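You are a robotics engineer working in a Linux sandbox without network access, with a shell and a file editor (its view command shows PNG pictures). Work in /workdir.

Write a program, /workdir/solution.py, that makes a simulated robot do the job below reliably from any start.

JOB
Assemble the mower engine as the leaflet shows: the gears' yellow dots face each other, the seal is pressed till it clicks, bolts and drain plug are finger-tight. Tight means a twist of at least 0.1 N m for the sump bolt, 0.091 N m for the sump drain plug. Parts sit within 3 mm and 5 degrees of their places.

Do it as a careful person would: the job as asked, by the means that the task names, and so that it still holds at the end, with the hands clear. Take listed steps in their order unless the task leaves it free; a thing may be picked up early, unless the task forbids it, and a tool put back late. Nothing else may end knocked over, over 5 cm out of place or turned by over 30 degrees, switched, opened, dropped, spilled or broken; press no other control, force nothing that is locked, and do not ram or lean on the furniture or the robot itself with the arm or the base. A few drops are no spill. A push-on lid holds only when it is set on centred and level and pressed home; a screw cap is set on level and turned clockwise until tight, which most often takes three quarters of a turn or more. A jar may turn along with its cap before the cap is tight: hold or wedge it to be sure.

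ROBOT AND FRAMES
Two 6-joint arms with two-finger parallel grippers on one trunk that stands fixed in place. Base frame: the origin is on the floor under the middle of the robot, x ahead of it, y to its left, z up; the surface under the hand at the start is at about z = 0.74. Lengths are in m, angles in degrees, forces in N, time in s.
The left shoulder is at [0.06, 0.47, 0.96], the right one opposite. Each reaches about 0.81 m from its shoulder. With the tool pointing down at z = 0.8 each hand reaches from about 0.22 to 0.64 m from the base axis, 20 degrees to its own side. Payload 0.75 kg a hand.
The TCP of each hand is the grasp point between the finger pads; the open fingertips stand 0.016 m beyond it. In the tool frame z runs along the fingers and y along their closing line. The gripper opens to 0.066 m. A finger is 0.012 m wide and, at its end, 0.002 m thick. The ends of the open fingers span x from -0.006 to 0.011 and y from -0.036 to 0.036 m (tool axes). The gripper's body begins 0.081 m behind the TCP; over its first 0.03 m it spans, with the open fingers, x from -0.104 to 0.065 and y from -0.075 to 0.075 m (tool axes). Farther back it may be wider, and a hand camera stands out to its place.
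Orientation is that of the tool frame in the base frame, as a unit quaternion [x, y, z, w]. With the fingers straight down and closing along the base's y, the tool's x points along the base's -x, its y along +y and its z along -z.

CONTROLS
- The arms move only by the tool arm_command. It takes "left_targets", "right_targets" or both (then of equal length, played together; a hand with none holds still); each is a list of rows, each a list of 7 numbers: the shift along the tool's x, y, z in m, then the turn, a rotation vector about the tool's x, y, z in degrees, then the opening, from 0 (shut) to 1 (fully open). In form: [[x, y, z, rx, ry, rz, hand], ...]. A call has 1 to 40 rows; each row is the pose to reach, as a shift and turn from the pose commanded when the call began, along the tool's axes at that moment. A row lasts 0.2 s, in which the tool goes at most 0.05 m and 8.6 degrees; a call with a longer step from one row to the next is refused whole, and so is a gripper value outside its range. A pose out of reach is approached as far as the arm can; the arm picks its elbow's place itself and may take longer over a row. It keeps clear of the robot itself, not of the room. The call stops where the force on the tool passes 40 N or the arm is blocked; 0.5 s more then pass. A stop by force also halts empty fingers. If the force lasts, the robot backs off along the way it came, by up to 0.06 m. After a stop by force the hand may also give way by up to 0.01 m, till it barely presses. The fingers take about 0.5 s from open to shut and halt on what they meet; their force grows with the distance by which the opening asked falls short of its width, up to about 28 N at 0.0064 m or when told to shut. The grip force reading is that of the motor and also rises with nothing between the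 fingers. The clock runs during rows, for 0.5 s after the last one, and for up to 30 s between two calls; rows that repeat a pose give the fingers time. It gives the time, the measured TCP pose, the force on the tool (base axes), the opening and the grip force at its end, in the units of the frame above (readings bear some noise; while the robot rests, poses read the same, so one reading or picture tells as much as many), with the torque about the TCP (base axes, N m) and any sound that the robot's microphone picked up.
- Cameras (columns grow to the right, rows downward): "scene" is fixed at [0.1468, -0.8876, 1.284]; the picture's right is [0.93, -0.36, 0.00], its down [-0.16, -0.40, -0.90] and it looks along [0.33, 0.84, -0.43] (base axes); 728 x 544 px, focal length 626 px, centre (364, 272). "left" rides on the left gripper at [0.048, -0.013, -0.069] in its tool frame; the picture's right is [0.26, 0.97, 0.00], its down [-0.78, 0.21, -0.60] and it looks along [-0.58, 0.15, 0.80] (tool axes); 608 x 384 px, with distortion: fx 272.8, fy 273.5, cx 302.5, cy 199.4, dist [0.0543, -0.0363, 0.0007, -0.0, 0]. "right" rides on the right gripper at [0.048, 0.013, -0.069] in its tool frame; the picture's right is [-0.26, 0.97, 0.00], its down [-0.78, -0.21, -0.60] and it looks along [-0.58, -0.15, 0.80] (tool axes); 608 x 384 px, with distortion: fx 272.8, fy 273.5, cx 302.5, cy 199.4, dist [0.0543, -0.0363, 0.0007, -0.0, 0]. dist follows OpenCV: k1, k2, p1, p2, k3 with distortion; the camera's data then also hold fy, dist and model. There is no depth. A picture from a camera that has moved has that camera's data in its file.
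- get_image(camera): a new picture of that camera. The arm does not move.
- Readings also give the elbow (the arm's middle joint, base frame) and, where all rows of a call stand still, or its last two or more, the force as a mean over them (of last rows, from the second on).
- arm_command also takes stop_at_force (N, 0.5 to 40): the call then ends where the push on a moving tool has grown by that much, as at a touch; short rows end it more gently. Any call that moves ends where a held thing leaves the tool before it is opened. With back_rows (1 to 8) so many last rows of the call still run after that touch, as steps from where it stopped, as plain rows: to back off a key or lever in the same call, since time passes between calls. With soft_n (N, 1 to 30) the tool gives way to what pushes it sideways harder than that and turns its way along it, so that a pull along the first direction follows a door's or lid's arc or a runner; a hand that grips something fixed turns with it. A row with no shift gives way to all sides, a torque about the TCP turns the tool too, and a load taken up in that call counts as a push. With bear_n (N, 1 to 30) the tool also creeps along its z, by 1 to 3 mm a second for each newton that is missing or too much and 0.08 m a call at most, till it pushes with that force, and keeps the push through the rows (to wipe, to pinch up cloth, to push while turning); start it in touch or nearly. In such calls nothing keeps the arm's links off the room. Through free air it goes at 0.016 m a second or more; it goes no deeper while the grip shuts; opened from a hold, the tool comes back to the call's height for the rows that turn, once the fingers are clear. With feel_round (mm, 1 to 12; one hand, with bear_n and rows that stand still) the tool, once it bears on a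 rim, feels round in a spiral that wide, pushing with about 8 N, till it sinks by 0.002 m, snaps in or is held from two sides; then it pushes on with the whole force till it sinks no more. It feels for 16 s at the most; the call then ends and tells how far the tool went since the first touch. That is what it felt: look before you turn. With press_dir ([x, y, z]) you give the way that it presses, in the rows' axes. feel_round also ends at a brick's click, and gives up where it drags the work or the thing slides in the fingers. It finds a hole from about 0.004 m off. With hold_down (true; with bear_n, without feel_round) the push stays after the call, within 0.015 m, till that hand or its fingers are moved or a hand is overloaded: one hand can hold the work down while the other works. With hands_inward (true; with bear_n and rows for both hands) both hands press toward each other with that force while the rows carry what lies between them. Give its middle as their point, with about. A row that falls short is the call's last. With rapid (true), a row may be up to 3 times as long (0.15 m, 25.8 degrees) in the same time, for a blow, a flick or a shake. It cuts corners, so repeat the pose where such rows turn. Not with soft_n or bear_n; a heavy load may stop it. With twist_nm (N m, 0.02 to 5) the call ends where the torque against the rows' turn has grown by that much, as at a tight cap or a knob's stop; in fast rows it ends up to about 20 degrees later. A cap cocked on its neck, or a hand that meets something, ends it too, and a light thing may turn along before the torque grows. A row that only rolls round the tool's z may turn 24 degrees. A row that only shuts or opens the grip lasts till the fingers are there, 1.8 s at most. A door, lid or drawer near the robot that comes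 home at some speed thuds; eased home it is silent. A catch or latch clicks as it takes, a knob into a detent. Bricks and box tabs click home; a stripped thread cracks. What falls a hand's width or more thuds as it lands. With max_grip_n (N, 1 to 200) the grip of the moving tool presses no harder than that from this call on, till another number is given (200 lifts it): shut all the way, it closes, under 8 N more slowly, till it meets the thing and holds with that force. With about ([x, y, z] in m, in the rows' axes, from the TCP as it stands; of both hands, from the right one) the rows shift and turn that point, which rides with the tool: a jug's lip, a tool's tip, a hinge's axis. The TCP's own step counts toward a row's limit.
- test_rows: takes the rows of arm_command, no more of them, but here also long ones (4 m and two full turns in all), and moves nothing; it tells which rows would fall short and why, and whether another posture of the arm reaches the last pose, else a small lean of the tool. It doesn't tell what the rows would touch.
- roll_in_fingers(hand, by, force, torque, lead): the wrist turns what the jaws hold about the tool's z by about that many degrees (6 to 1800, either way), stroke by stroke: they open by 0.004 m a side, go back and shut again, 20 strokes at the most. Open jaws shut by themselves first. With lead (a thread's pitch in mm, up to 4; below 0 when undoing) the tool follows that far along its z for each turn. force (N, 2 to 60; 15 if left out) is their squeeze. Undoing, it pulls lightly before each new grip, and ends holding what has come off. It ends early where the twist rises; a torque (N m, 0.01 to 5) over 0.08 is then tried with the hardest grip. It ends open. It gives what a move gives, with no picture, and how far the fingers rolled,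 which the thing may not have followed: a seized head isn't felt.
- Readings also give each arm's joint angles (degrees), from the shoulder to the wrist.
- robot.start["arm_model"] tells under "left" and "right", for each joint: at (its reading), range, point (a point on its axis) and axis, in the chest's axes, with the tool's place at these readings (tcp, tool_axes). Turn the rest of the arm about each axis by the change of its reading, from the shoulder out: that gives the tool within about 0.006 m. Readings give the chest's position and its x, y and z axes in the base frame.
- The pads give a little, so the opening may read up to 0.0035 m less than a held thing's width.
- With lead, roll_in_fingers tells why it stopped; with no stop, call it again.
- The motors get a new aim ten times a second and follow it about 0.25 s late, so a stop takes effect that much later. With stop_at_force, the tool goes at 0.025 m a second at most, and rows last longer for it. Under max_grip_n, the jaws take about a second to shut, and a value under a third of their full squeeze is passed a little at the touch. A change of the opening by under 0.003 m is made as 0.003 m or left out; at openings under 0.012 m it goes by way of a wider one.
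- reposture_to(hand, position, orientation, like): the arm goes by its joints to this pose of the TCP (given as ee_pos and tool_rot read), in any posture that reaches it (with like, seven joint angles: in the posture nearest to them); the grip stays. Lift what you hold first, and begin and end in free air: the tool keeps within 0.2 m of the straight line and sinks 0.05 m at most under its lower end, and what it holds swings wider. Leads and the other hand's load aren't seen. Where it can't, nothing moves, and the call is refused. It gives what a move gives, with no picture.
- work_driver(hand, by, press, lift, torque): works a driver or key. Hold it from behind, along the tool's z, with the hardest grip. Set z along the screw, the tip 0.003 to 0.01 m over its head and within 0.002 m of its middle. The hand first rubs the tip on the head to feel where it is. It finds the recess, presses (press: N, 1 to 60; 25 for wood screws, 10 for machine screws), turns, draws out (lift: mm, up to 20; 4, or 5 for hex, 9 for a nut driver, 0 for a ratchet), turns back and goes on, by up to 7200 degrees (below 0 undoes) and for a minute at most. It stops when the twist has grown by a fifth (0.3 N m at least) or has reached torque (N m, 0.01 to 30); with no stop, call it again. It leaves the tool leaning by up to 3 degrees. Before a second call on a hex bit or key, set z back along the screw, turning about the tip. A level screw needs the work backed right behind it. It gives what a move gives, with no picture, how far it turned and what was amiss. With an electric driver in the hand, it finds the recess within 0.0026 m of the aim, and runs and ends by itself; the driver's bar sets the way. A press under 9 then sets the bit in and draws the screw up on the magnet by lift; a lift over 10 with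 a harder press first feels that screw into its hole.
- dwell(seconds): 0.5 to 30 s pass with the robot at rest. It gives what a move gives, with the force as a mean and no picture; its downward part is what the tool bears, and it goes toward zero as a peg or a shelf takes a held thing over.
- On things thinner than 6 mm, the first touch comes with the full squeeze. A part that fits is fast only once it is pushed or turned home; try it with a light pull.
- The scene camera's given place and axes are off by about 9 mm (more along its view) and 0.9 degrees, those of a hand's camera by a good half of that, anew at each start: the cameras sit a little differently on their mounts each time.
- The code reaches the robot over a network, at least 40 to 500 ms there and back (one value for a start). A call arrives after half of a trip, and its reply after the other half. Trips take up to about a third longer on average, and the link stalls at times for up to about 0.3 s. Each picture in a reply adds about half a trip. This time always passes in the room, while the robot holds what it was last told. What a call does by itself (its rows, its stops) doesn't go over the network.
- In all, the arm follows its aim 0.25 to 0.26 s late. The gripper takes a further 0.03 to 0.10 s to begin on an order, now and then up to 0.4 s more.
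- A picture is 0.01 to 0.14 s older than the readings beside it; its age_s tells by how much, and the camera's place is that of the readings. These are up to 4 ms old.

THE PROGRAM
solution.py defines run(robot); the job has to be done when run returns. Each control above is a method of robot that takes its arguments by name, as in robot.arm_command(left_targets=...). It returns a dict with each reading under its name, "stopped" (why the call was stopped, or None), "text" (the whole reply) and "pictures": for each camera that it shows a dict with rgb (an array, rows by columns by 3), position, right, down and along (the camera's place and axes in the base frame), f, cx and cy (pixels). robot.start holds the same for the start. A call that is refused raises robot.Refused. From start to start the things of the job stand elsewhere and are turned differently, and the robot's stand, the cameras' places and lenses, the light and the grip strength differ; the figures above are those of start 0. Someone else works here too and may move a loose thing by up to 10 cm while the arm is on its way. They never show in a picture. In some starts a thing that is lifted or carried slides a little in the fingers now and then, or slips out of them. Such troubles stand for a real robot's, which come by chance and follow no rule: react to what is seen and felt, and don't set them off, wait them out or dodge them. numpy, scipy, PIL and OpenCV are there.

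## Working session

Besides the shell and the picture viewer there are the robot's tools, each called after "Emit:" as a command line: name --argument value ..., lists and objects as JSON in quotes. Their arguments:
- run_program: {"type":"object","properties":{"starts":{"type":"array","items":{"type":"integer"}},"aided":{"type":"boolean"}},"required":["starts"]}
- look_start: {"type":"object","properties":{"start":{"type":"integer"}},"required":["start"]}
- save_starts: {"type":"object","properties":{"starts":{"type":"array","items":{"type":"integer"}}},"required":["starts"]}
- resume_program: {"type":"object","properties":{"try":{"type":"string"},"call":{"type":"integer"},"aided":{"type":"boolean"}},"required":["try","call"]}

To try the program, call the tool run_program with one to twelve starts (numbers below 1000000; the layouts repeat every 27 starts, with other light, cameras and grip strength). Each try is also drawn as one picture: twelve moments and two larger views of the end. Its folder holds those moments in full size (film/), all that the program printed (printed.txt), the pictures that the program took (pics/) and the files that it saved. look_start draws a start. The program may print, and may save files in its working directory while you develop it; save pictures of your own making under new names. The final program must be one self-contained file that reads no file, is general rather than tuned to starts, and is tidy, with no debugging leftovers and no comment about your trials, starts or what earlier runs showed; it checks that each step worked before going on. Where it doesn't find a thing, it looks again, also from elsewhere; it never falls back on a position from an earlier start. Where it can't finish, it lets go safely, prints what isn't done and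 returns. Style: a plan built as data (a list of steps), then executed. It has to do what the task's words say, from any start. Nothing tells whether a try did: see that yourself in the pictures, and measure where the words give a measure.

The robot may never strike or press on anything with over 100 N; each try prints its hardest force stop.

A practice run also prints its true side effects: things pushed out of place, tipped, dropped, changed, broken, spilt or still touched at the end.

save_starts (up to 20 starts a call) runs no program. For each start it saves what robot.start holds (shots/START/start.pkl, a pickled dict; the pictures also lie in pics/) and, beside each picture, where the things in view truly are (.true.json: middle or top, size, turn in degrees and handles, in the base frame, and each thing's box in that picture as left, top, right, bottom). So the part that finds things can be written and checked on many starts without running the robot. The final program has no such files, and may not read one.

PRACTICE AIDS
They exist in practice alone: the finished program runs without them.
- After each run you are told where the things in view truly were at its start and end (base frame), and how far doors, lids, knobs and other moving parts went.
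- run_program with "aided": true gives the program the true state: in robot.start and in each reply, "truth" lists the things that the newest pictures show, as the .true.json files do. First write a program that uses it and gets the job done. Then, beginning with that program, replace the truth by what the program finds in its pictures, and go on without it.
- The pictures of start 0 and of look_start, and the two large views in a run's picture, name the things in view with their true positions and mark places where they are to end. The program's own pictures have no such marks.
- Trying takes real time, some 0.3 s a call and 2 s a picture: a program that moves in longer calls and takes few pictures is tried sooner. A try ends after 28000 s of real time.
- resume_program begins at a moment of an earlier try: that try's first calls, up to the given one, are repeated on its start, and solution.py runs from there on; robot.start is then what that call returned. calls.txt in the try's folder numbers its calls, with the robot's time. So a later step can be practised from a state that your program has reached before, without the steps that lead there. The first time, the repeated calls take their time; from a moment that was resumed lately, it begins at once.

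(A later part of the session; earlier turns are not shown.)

```bash
cd /workdir; wc dev/src/*.py; ls data | head -100; ls
```

```text
   206   1094   7742 dev/src/a_base.py
   189   1339   9752 dev/src/b_camera.py
   290   1871  14784 dev/src/c_arm.py
    16    135    943 dev/src/d_survey.py
   266   1664  13315 dev/src/e_shapes.py
   187   1239   9440 dev/src/f_fit.py
   312   2362  17712 dev/src/g_find.py
   166   1529  10348 dev/src/h_room.py
   189   1432  10958 dev/src/i_plan.py
   741   4570  38822 dev/src/j_shop.py
  2562  17235 133816 total
close0.pkl
k0.pkl
k1.pkl
k11.pkl
k12.pkl
k14.pkl
k19.pkl
k2.pkl
k28.pkl
k29.pkl
k3.pkl
k30.pkl
k31.pkl
k32.pkl
k33.pkl
k34.pkl
k35.pkl
k37.pkl
k4.pkl
k40.pkl
k42.pkl
k43.pkl
k44.pkl
k45.pkl
k47.pkl
k48.pkl
k49.pkl
k5.pkl
k50.pkl
k51.pkl
k52.pkl
k6.pkl
k7.pkl
k8.pkl
k9.pkl
m0.png
m1.png
m11.png
m12.png
m14.png
m19.png
m2.png
m3.png
m4.png
m5.png
m6.png
m7.png
m8.png
m9.png
s0.pkl
s1.pkl
s11.pkl
s12.pkl
s14.pkl
s19.pkl
s2.pkl
s28.pkl
s29.pkl
s3.pkl
s30.pkl
s31.pkl
s32.pkl
s33.pkl
s34.pkl
s35.pkl
s37.pkl
s4.pkl
s40.pkl
s42.pkl
s43.pkl
s44.pkl
s45.pkl
s47.pkl
s48.pkl
s49.pkl
s5.pkl
s50.pkl
s51.pkl
s52.pkl
s6.pkl
s7.pkl
s8.pkl
s9.pkl
data
dev
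pics
runs
shots
solution.py
start0
v
```

```bash
cd /workdir/dev/src; cat a_base.py c_arm.py d_survey.py
```

```text
"""Assembles the bottom end of a mower engine as its leaflet shows.

The robot first calibrates both arms on the grain of the bench and maps the parts by fitting
edge models to its hand cameras' pictures. Then it works through PLAN. Each part is looked at
again before it is taken, measured in the fingers, set in and checked on its seat.

Lengths are in metres and angles in radians, but for the shapes, which are drawn in millimetres.
Poses are 4 x 4 matrices in the robot's base frame.
"""
import copy
import functools
import itertools
from collections import Counter, namedtuple

import cv2
import numpy as np
from scipy.spatial.transform import Rotation

MM = 1e-3
DEG = np.pi / 180
BENCH, BENCH_SIZE = 0.74, np.array([0.6, 1.0])
UP = np.array([0.0, 0.0, 1.0])


class Trouble(Exception):
    """A step did not go as it should."""


# ---------------------------------------------------------------------------- geometry

def rot_x(a):
    c, s = np.cos(a), np.sin(a)
    return np.array([[1, 0, 0], [0, c, -s], [0, s, c]])


def rot_y(a):
    c, s = np.cos(a), np.sin(a)
    return np.array([[c, 0, s], [0, 1, 0], [-s, 0, c]])


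def rot_z(a):
    c, s = np.cos(a), np.sin(a)
    return np.array([[c, -s, 0], [s, c, 0], [0, 0, 1]])


def rot(vector):
    return cv2.Rodrigues(np.asarray(vector, float))[0]


def rotvec(matrix):
    return Rotation.from_matrix(matrix).as_rotvec()


def pose(position=(0, 0, 0), rotation=None):
    T = np.eye(4)
    T[:3, 3] = position
    if rotation is not None:
        T[:3, :3] = rotation
    return T


def inverse(T):
    return pose(-T[:3, :3].T @ T[:3, 3], T[:3, :3].T)


def carry(T, points):
    return np.asarray(points) @ T[:3, :3].T + T[:3, 3]


def shifted(T, by):
    return pose(T[:3, 3] + by, T[:3, :3])


def nudged(T, step):
    """T moved by step[:3] and turned about its own origin by step[3:], in base axes."""
    return pose(T[:3, 3] + step[:3], rot(step[3:]) @ T[:3, :3])


def turned(T, rotation, point):
    """T turned about a point."""
    return pose(point + rotation @ (T[:3, 3] - point), rotation @ T[:3, :3])


def gap(A, B):
    """The nudge that takes A to B."""
    return np.r_[B[:3, 3] - A[:3, 3], rotvec(B[:3, :3] @ A[:3, :3].T)]


def norm(v):
    return np.linalg.norm(v, axis=-1)


def unit(v):
    return v / np.maximum(norm(v), 1e-12)[..., None]


def wrap(a, period=2 * np.pi):
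    return (a + period / 2) % period - period / 2


def bearing(v):
    return np.arctan2(v[1], v[0])


def level(a):
    return np.array([np.cos(a), np.sin(a), 0.0])


def lean(T):
    return np.arccos(np.clip(T[2, 2], -1, 1))


def righting(axis, to=UP):
    """The smallest rotation that takes axis to another direction."""
    normal = np.cross(axis, to)
    return rot(unit(normal) * np.arctan2(norm(normal), axis @ to))


def tool_axes(heading, pitch=0.0):
    """Fingers down, the camera facing along heading, the tips swung that way by pitch."""
    return rot_z(heading) @ rot_y(-pitch) @ np.diag([-1.0, 1.0, -1.0])


# ---------------------------------------------------------------------------- kinematics

class Chain:
    """The six joints of one arm: waist, shoulder, elbow, forearm roll, wrist, tool roll."""

    UPPER, BEND, FORE, HAND = np.hypot(0.3, 0.06), np.arctan2(0.06, 0.3), 0.3, 0.1997
    FLANGE = np.array([[0.0, 0, 1], [0, 1, 0], [-1, 0, 0]])
    LOW = np.array([-170, -95, 22, -150, 9, -168]) * DEG
    HIGH = np.array([170, 70, 165, 150, 120, 168]) * DEG

    def __init__(self, side, shoulder):
        self.side, self.shoulder = side, shoulder

    def links(self, q, longer=(0.0, 0.0)):
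        """The tool's pose, and each joint's axis and a point on it."""
        s = self.side
        waist = rot_z(s * q[0])
        elbow = self.shoulder + (waist @ rot_y(q[1] + self.BEND))[:, 2] * (self.UPPER + longer[0])
        fore = waist @ rot_y(q[1] + q[2] - np.pi / 2)
        wrist = elbow + fore[:, 0] * (self.FORE + longer[1])
        rolled = fore @ rot_x(s * q[3])
        hand = rolled @ rot_y(q[4]) @ rot_x(s * q[5])
        axes = np.array([s * UP, waist[:, 1], waist[:, 1], s * fore[:, 0], rolled[:, 1], s * hand[:, 0]])
        points = np.array([self.shoulder, self.shoulder, elbow, wrist, wrist, wrist])
        return pose(wrist + hand[:, 0] * self.HAND, hand @ self.FLANGE), axes, points

    def forward(self, q):
        return self.links(q)[0]

    def jacobian(self, q, point=None):
        T, axes, points = self.links(q)
        return np.vstack([np.cross(axes, (T[:3, 3] if point is None else point) - points).T, axes.T])

    def weight(self, q, burden=0.0):
        """The torque on each joint of the arm's own weight, and of so many kilograms in its fingers."""
        T, axes, points = self.links(q)
        torque = np.zeros(6)
        for mass, centre, joints in ((0.8, (points[1] + points[2]) / 2, 2), (0.6, (points[2] + points[3]) / 2, 3),
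                                     (0.7, carry(T, [-0.01, 0, -0.12]), 6), (burden, carry(T, [0, 0, 0.01]), 6)):
            arm = centre - points
            torque[:joints] += (9.81 * mass * (axes[:, 1] * arm[:, 0] - axes[:, 0] * arm[:, 1]))[:joints]
        return torque

    def strain(self, q, T, burden):
        """The weight's torque on the shoulder, for stacks of joint angles with their poses."""
        elbow = self.UPPER * np.sin(q[..., 1] + self.BEND)
        wrist = elbow + self.FORE * np.sin(q[..., 1] + q[..., 2])
        offset = T[..., :2, 3] - self.shoulder[:2]
        tool = offset[..., 0] * np.cos(q[..., 0]) + offset[..., 1] * np.sin(self.side * q[..., 0])
        return 9.81 * (0.7 * elbow + 0.72 * wrist + (0.28 + burden) * tool)

    def backward(self, T):
        """The joint angles for a pose or a stack of poses, elbow up; not numbers out of reach."""
        w = T[..., :3, 3] - T[..., :3, 2] * self.HAND - self.shoulder
        d = np.where((norm(w) > 0.1) & (norm(w) < self.UPPER + self.FORE), norm(w), np.nan)
        heading = np.arctan2(w[..., 1], w[..., 0])
        at_shoulder = np.arccos((self.UPPER ** 2 + d * d - self.FORE ** 2) / (2 * self.UPPER * d))
        at_elbow = np.arccos((self.UPPER ** 2 + self.FORE ** 2 - d * d) / (2 * self.UPPER * self.FORE))
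        shoulder = np.arctan2(norm(w[..., :2]), w[..., 2]) - at_shoulder - self.BEND
        elbow = np.pi - at_elbow + self.BEND
        c, s, dip = np.cos(heading), np.sin(heading), shoulder + elbow - np.pi / 2
        fore = np.stack([c * np.cos(dip), s * np.cos(dip), -np.sin(dip), -s, c, 0 * c,
                         c * np.sin(dip), s * np.sin(dip), np.cos(dip)], -1).reshape(*d.shape, 3, 3)
        M = fore @ T[..., :3, :3] @ self.FLANGE.T
        return np.stack([self.side * heading, shoulder, elbow, self.side * np.arctan2(M[..., 1, 0], -M[..., 2, 0]),
                         np.arccos(np.clip(M[..., 0, 0], -1, 1)), self.side * np.arctan2(M[..., 0, 1], M[..., 0, 2])], -1)

    def leeway(self, q):
        """How far the joint nearest to the end of its range is from it."""
        return np.nan_to_num(np.minimum(q - self.LOW, self.HIGH - q).min(-1), nan=-1.0)

    def from_reply(self, reply, hand):
        """Joint angles that fit all of a reply's rounded readings best."""
        q = np.array(reply[hand + '_joint angles'])[[0, 1, 3, 4, 5, 6]] * DEG
        read = pose(reply[hand + '_ee_pos'], Rotation.from_quat(reply[hand + '_tool_rot']).as_matrix())
        T, _, points = self.links(q)
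        at_elbow = self.jacobian(q, points[2])[:3] * [1, 1, 0, 0, 0, 0]
        scale = np.repeat([1e4, 8e2], 3)
        A = np.vstack([self.jacobian(q) * scale[:, None], at_elbow * 1e4, np.eye(6) * 1.6e3])
        b = np.r_[gap(T, read) * scale, (reply[hand + '_elbow'] - points[2]) * 1e4, np.zeros(6)]
        return q + np.linalg.lstsq(A, b, rcond=None)[0]




# ---------------------------------------------------------------------------- arms

OPEN, SHOULDER = 66 * MM, np.eye(6)[1]
FINGER = np.array([(9.0, 0, 15.2), (-0.3, 0, 14.9), (-1.7, 0, 13.2), (8.8, 2.1, 14.2), (-1.2, 2.1, 13.6),
                   (-22.8, 5.9, -45.5), (20, 5, -40), (20.6, 27.7, -44.4), (-14, 24, -45),
                   (-26, 8, -60), (14, 8, -60), (15, 30, -60), (-18, 30, -60)]) * MM


def finger_corners(width):
    """The corners of the two fingers in the tool's frame."""
    return [(FINGER + [0, width / 2, 0]) * [1, side, 1] for side in (1, -1)]


def eased(count):
    return [t * t * (3 - 2 * t) for t in np.arange(1, count + 1) / count]


class Arm:
    """One arm with its camera. Its poses are true ones, by way of the calibrated errors."""

    # joint zeros, camera's place and turn, give under weight, base's place and lean, link lengths
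    SPREAD = np.r_[np.array([0.7, 0.7, 0.7, 4, 3, 2]) * DEG, [5 * MM] * 3, np.array([0.5, 0.5, 0.1]) * DEG,
                   np.array([0.1, 0.15, 0.1]) * DEG, [2 * MM] * 3, [0.3 * DEG] * 2, [1 * MM] * 2]
    # how far a joint trails its aim, how much it gives to a N m, and how its resting place scatters
    PLAY = np.array([0.15, 0.75, 0.38, 0.15, 0.17, 0.15]) * DEG
    GIVE = np.array([0, 0.195, 0.08, 0.5, 0.5, 0]) * DEG
    SPRING = np.array([1.3, 0.26, 0.14, 3, 0.8, 3]) * DEG
    SCATTER = np.array([0.06, 0.1, 0.11, 0.08, 0.13, 0.1]) * DEG
    # the torque (N m) against which the shoulder still rises freely
    STRENGTH = 9.35

    def __init__(self, robot, hand):
        self.robot, self.hand = robot, hand
        self.side = -1 if hand == 'left' else 1
        self.chain = Chain(self.side, np.array([0.06, -0.47 * self.side, 0.96]))
        self.errors, self.tips, self.wood, self.clicks = np.zeros(len(self.SPREAD)), np.eye(4), None, 0
        self.read(robot.start)
        self.mount = inverse(self.chain.forward(self.q)) @ View(robot.start['pictures'][hand]).T
        self.aim, self.sure, self.opening, self.burden = self.q.copy(), False, OPEN, 0.0
        self.leads, self.mishaps = np.array([-self.PLAY, self.PLAY]), []

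    def read(self, reply):
        self.q = self.chain.from_reply(reply, self.hand)
        self.width = reply[self.hand + '_gripper_width']
        self.force = np.array(reply[self.hand + '_contact_force'])
        self.clicks += any(sound in str(reply.get('heard')) for sound in ('snap', 'click'))
        return reply

    def hand_pose(self, q, e):
        bent = q + e[:6] + np.r_[0, e[12:14], 0, e[14], 0] * self.chain.weight(q)
        T = turned(self.chain.links(bent, e[20:22])[0], rot([e[18], e[19], 0]), self.chain.shoulder)
        return shifted(T, e[15:18])

    def camera_pose(self, q, errors=None):
        e = self.errors if errors is None else errors
        return self.hand_pose(q, e) @ nudged(self.mount, e[6:12])

    def tool_pose(self, q):
        return self.hand_pose(q, self.errors) @ self.tips

    @property
    def tool(self):
        return self.tool_pose(self.q)

    @property
    def strained(self):
        return self.chain.strain(self.q, self.tool, self.burden) > self.STRENGTH

    def joints_for(self, T):
        """The readings at which the tool truly has this pose; None out of reach."""
        q = self.rough_joints(T)
        if self.chain.leeway(q) < -5 * DEG:
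            return None
        for _ in range(3):
            q = q + np.linalg.solve(self.chain.jacobian(q + self.errors[:6]), gap(self.tool_pose(q), T))
        return q if self.chain.leeway(q) > 0 and norm(gap(self.tool_pose(q), T)) < 1e-4 else None

    def rough_joints(self, T):
        moved = T.copy()
        moved[..., :3, 3] -= self.errors[15:18] + T[..., :3, 2] * self.tips[2, 3]
        return self.chain.backward(moved) - self.errors[:6]

    def sag(self, q):
        """The joints give twice as much to a load as to the weight that their motors know of."""
        return -self.GIVE * self.chain.weight(q, 2 * self.burden)

    def rows_between(self, a, b):
        way = gap(self.chain.forward(a), self.chain.forward(b))
        rolls_only = np.abs(a - b)[:5].max() < 1e-9
        return max(norm(way[:3]) / 0.042, norm(way[3:]) / ((18 if rolls_only else 7.5) * DEG), np.abs(a - b).max() / (18 * DEG), 1e-6)

    def bridged(self, aims):
        """These aims, with more between those that are too far apart for one row."""
        return [q for a, b in zip([self.aim, *aims], aims) for q in np.linspace(a, b, int(self.rows_between(a, b) / 1.1) + 2)[1:]]

    def send(self, aims, opening=None, **options):
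        """Plays joint aims as rows; says whether all of them ran."""
        aims, opening = self.bridged(aims), self.opening if opening is None else opening
        for first in range(0, len(aims), 40):
            back = inverse(self.chain.forward(self.aim))
            steps = [back @ self.chain.forward(q) for q in aims[first:first + 40]]
            rows = [[*map(float, T[:3, 3]), *map(float, rotvec(T[:3, :3]) / DEG), float(np.clip(opening / OPEN, 0, 1))]
                    for T in steps]
            self.reply = self.read(self.robot.arm_command(**{self.hand + '_targets': rows}, **options))
            self.aim, self.opening = aims[first:first + 40][-1], opening
            trace(self)  #dev
            if self.reply['stopped'] or 'out of reach' in self.reply['text']:
                self.aim, self.sure = self.q + self.sag(self.q), False
                return False
        return True

    def resume(self):
        """Makes the commanded pose known again after a stop."""
        if not self.sure:
            self.aim = self.q + self.sag(self.q)
            T = self.chain.forward(self.aim)
            try:
                self.read(self.robot.reposture_to(hand=self.hand, position=T[:3, 3].tolist(),
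                                                  orientation=Rotation.from_matrix(T[:3, :3]).as_quat().tolist()))
                self.sure = True
            except self.robot.Refused:
                pass

    def follow(self, path, extra=0.0, free=True, **options):
        """Leads the joints through these readings, each by as much as its friction asks."""
        self.resume()
        steps = np.diff([self.q, *path], axis=0)
        travel = np.abs(steps).sum(0)
        lead, aims = self.leads.mean(0), []
        for q, step in zip(path, steps):
            lead = np.where((travel > 0.04 * DEG) & (step != 0), np.where(step > 0, self.leads[1], self.leads[0]), lead)
            aims.append(q + self.sag(q) + lead + extra)
        ran = self.send(aims, **options)
        if ran and free:
            short = np.clip(path[-1] - self.q, -0.5 * DEG, 0.5 * DEG) * (travel > 1.5 * DEG)
            self.leads += short * (0.15 * (self.leads == lead) + 0.1)
        return ran

    def paced(self, way, pace):
        """Rows along a close-set way of readings, with a gentle start and end."""
        rows = np.cumsum([0, *map(self.rows_between, way, way[1:])])
        count = int(rows[-1] / pace) + 4
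        speeds = np.minimum(np.minimum(np.arange(count), np.arange(count)[::-1]) + 0.7, 3)
        return list(np.array([np.interp(np.cumsum(speeds) / speeds.sum() * rows[-1], rows, joint) for joint in np.transpose(way)]).T)

    def ladder(self, q):
        """Readings from these straight up, or up by the shoulder where the arm cannot."""
        rungs = [q]
        while len(rungs) < 15:
            higher = self.joints_for(shifted(self.tool_pose(rungs[-1]), UP * 15 * MM))
            steady = higher is not None and np.abs(higher - rungs[-1]).max() < 12 * DEG and higher[2] > min(rungs[-1][2], 28 * DEG)
            rungs.append(higher if steady else rungs[-1] - SHOULDER * 1.5 * DEG)
        return rungs

    def lift(self, rise):
        self.resume()
        self.follow(self.paced(self.ladder(self.q)[:int(rise / (15 * MM) + 1.8)], 0.25))

    def readings(self, poses):
        path = [self.joints_for(T) for T in poses]
        if any(q is None for q in path):
            raise Trouble('the %s arm does not reach' % self.hand)
        return path

    def glide(self, T, speed=0.06, free=True):
        """Goes in a straight line to this pose."""
        self.resume()
        start = self.tool
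        way = gap(start, T)
        rows = int(max(norm(way[:3]), norm(way[3:]) * 0.2) / speed / 0.2) + 2
        return self.follow(self.readings([nudged(start, way * t) for t in eased(rows)]), free=free)

    def settle(self, T, point, slack, patience):
        """Trims the pose till it is within slack of T, as seen at a point, by the joints that do it best.

        The rows of slack weigh a nudge. As the joints come to rest by chance, the slack grows with the tries.
        """
        in_tool, extra = carry(inverse(T), point), np.zeros(6)
        for attempt in range(4 * patience):
            here = self.tool @ pose(in_tool)
            miss = slack @ gap(here, T @ pose(in_tool))
            if norm(miss) < 1 + (attempt / patience) ** 2:
                return
            J = slack @ self.chain.jacobian(self.q + self.errors[:6], here[:3, 3])
            options, stiff = [], self.chain.strain(self.q, here, self.burden) > self.STRENGTH + 0.4
            for chosen in np.array(list(itertools.product((0, 1), repeat=6)))[1:]:
                A = J * chosen
                step = np.linalg.solve(A.T @ A + np.eye(6) / (10 * DEG) ** 2, A.T @ miss)
                if step[1] >= 0 or not stiff:
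                    options.append((norm(miss - A @ step) ** 2 + ((A * self.SCATTER) ** 2).sum(), step))
            goal = self.q + min(options, key=lambda option: option[0])[1]
            if not self.follow([goal], extra):
                break
            extra = 0.8 * extra + 0.35 * np.clip(goal - self.q, -0.4 * DEG, 0.4 * DEG)
        raise Trouble('the %s arm is held up' % self.hand)

    def arc(self, q, point):
        """The nudge of a point of the tool, and the joints' turn, as the shoulder alone lifts it by a metre."""
        nudge = self.chain.jacobian(q + self.errors[:6], point)[:, 1]
        return nudge / nudge[2], SHOULDER / nudge[2]

    def poise(self, T, point, slack, height=3 * MM):
        """Settles just above a pose, on the arc along which the shoulder alone takes a point of the tool down to it."""
        q, = self.readings([T])
        nudge, turn = self.arc(q, point)
        above, upward = self.tool_pose(q + turn * height), np.eye(6)[2]
        self.glide(above, 0.03)
        self.settle(above, point + nudge[:3] * height, slack @ (np.eye(6) - np.outer(nudge - upward, upward)), 10)

    def dip(self, depth):
        """Goes down by the shoulder alone, which strays least."""
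        turn = self.arc(self.q, self.tool[:3, 3])[1]
        self.follow([self.q - turn * depth * t for t in eased(6)], free=False)

    def bear(self, T, force, rows=4):
        """Leans on what the tool touches at this pose with a straight force."""
        self.resume()
        q, = self.readings([T])
        torque = self.chain.jacobian(q + self.errors[:6])[:3].T @ force
        aim = q + self.sag(q) + self.SPRING * torque + self.PLAY * np.tanh(self.SPRING * torque / self.PLAY)
        return self.send([self.aim + (aim - self.aim) * t for t in eased(rows)] + [aim])

    def shove(self, T, most, stray=np.inf):
        """Leans on what lies under the tool, harder whenever it sinks no more, till the tool is down at this pose, strays or clicks."""
        clicks = self.clicks
        for force in range(2, most + 1, 3):
            before = np.inf
            while 0 < (height := self.tool[2, 3] - T[2, 3]) < before - 0.5 * MM:
                ran, before = self.bear(shifted(T, UP * height), -UP * force), height
                note('bear', force, gap(T, self.tool) / SCALE, self.force)  #dev
                if not ran or norm(gap(T, self.tool)[:2]) > stray or self.clicks > clicks or self.force[2] > max(most + 5, 31):
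                    return

    def relax(self):
        self.bear(self.tool, np.zeros(3), 3)

    def haul(self, T):
        """Lifts a heavy load to the height of this pose and draws it in till the shoulder has strength to spare.

        Far out the shoulder only creeps, so the elbow does the lifting.
        """
        across = np.cross(UP, unit((T[:3, 3] - self.chain.shoulder) * [1, 1, 0]))
        kept, free = np.vstack([np.r_[across, 0, 0, 0], np.eye(6)[2:]]), [0, 2, 3, 4, 5]
        for _ in range(250):
            below = T[2, 3] - self.tool[2, 3]
            if not self.strained and below < 12 * MM:
                return
            for rise in (30 * MM, 10 * MM, 0, -10 * MM):
                q, goal = self.q.copy(), shifted(T, UP * min(rise - below, 0))
                for _ in range(3):
                    q[free] += np.linalg.solve((kept @ self.chain.jacobian(q))[:, free], kept @ gap(self.tool_pose(q), goal))
                if self.chain.leeway(q) > -3 * DEG:
                    break
            aim = q + self.sag(q) - SHOULDER * 2.3 * DEG
            if not self.send([self.aim + (aim - self.aim) * t for t in eased(6)] + [aim] * 24):
                break
            note('haul', self.q / DEG, self.tool[2, 3] - T[2, 3], float(self.chain.strain(self.q, self.tool, self.burden)))  #dev
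        raise Trouble('the %s arm cannot lift its load' % self.hand)

    def grip(self, opening):
        self.send([self.aim] * 3, opening)

    def pinch(self, width):
        """Shuts the fingers softly. Once they are on their way it asks for a little more, or the motor would add a jolt."""
        self.grip(width + 5 * MM)
        # The fingers' zero drifts, and they go to whole millimetres.
        width += MM * (self.width < width + 4.78 * MM)
        self.opening = width + 0.6 * MM
        rows = [[0, 0, 0, 0, 0, 0.2, width / OPEN]] + [[0] * 6 + [self.opening / OPEN]] * 3
        self.reply = self.read(self.robot.arm_command(**{self.hand + '_targets': rows}))
        self.sure = self.sure and not self.reply['stopped']

    def roll(self, angle, opening, **options):
        """Sets the fingers, then rolls them clockwise; says whether they got all the way."""
        return self.send([self.aim] * 2 + [self.aim + np.eye(6)[5] * self.side * angle], opening, **options)

    def look(self, carried=()):
        view = View(self.robot.get_image(camera=self.hand)['pictures'][self.hand])
        seen = self.chain.backward(view.T @ inverse(self.mount))
        if np.abs(seen - self.q).max() > 0.06 * DEG:
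            self.q = seen
        view.arm, view.q, view.width = self, self.q.copy(), self.width
        return self.place(view, carried)

    def place(self, view, carried=()):
        view.tool, view.T = self.tool_pose(view.q), self.camera_pose(view.q)
        view.hide([*carried, *(carry(view.tool, corners) for corners in finger_corners(view.width))])
        return view


# ---------------------------------------------------------------------------- survey

# Where the right hand looks from (x, y, z, heading, pitch); the left one mirrors it.
SURVEY = [(0.31, -0.48, 0.97, -160, -35), (0.58, -0.60, 0.99, -170, -35), (0.56, -0.34, 1.00, -60, -15),
          (0.37, 0.00, 0.94, -80, -20), (0.32, -0.29, 0.93, -60, -35), (0.31, -0.17, 0.95, 10, -25),
          (0.57, -0.18, 0.99, 60, 20), (0.60, -0.55, 0.99, 90, -15), (0.60, -0.46, 0.99, 130, -15),
          (0.51, -0.61, 0.98, 110, -15), (0.32, -0.59, 0.93, 30, -35), (0.31, -0.49, 0.94, 90, -35),
          (0.58, -0.30, 0.97, 180, -35), (0.57, -0.11, 0.95, 180, -35), (0.59, -0.16, 0.99, 170, -35),
          (0.50, -0.01, 0.95, 180, -35), (0.43, -0.03, 0.97, 170, -35)]
PARK = (0.33, -0.52, 1.03, 0, 0)


def station(arm, x, y, z, heading, pitch):
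    return arm.chain.backward(pose([x, y * arm.side, z], tool_axes(heading * arm.side * DEG, pitch * DEG)))
```

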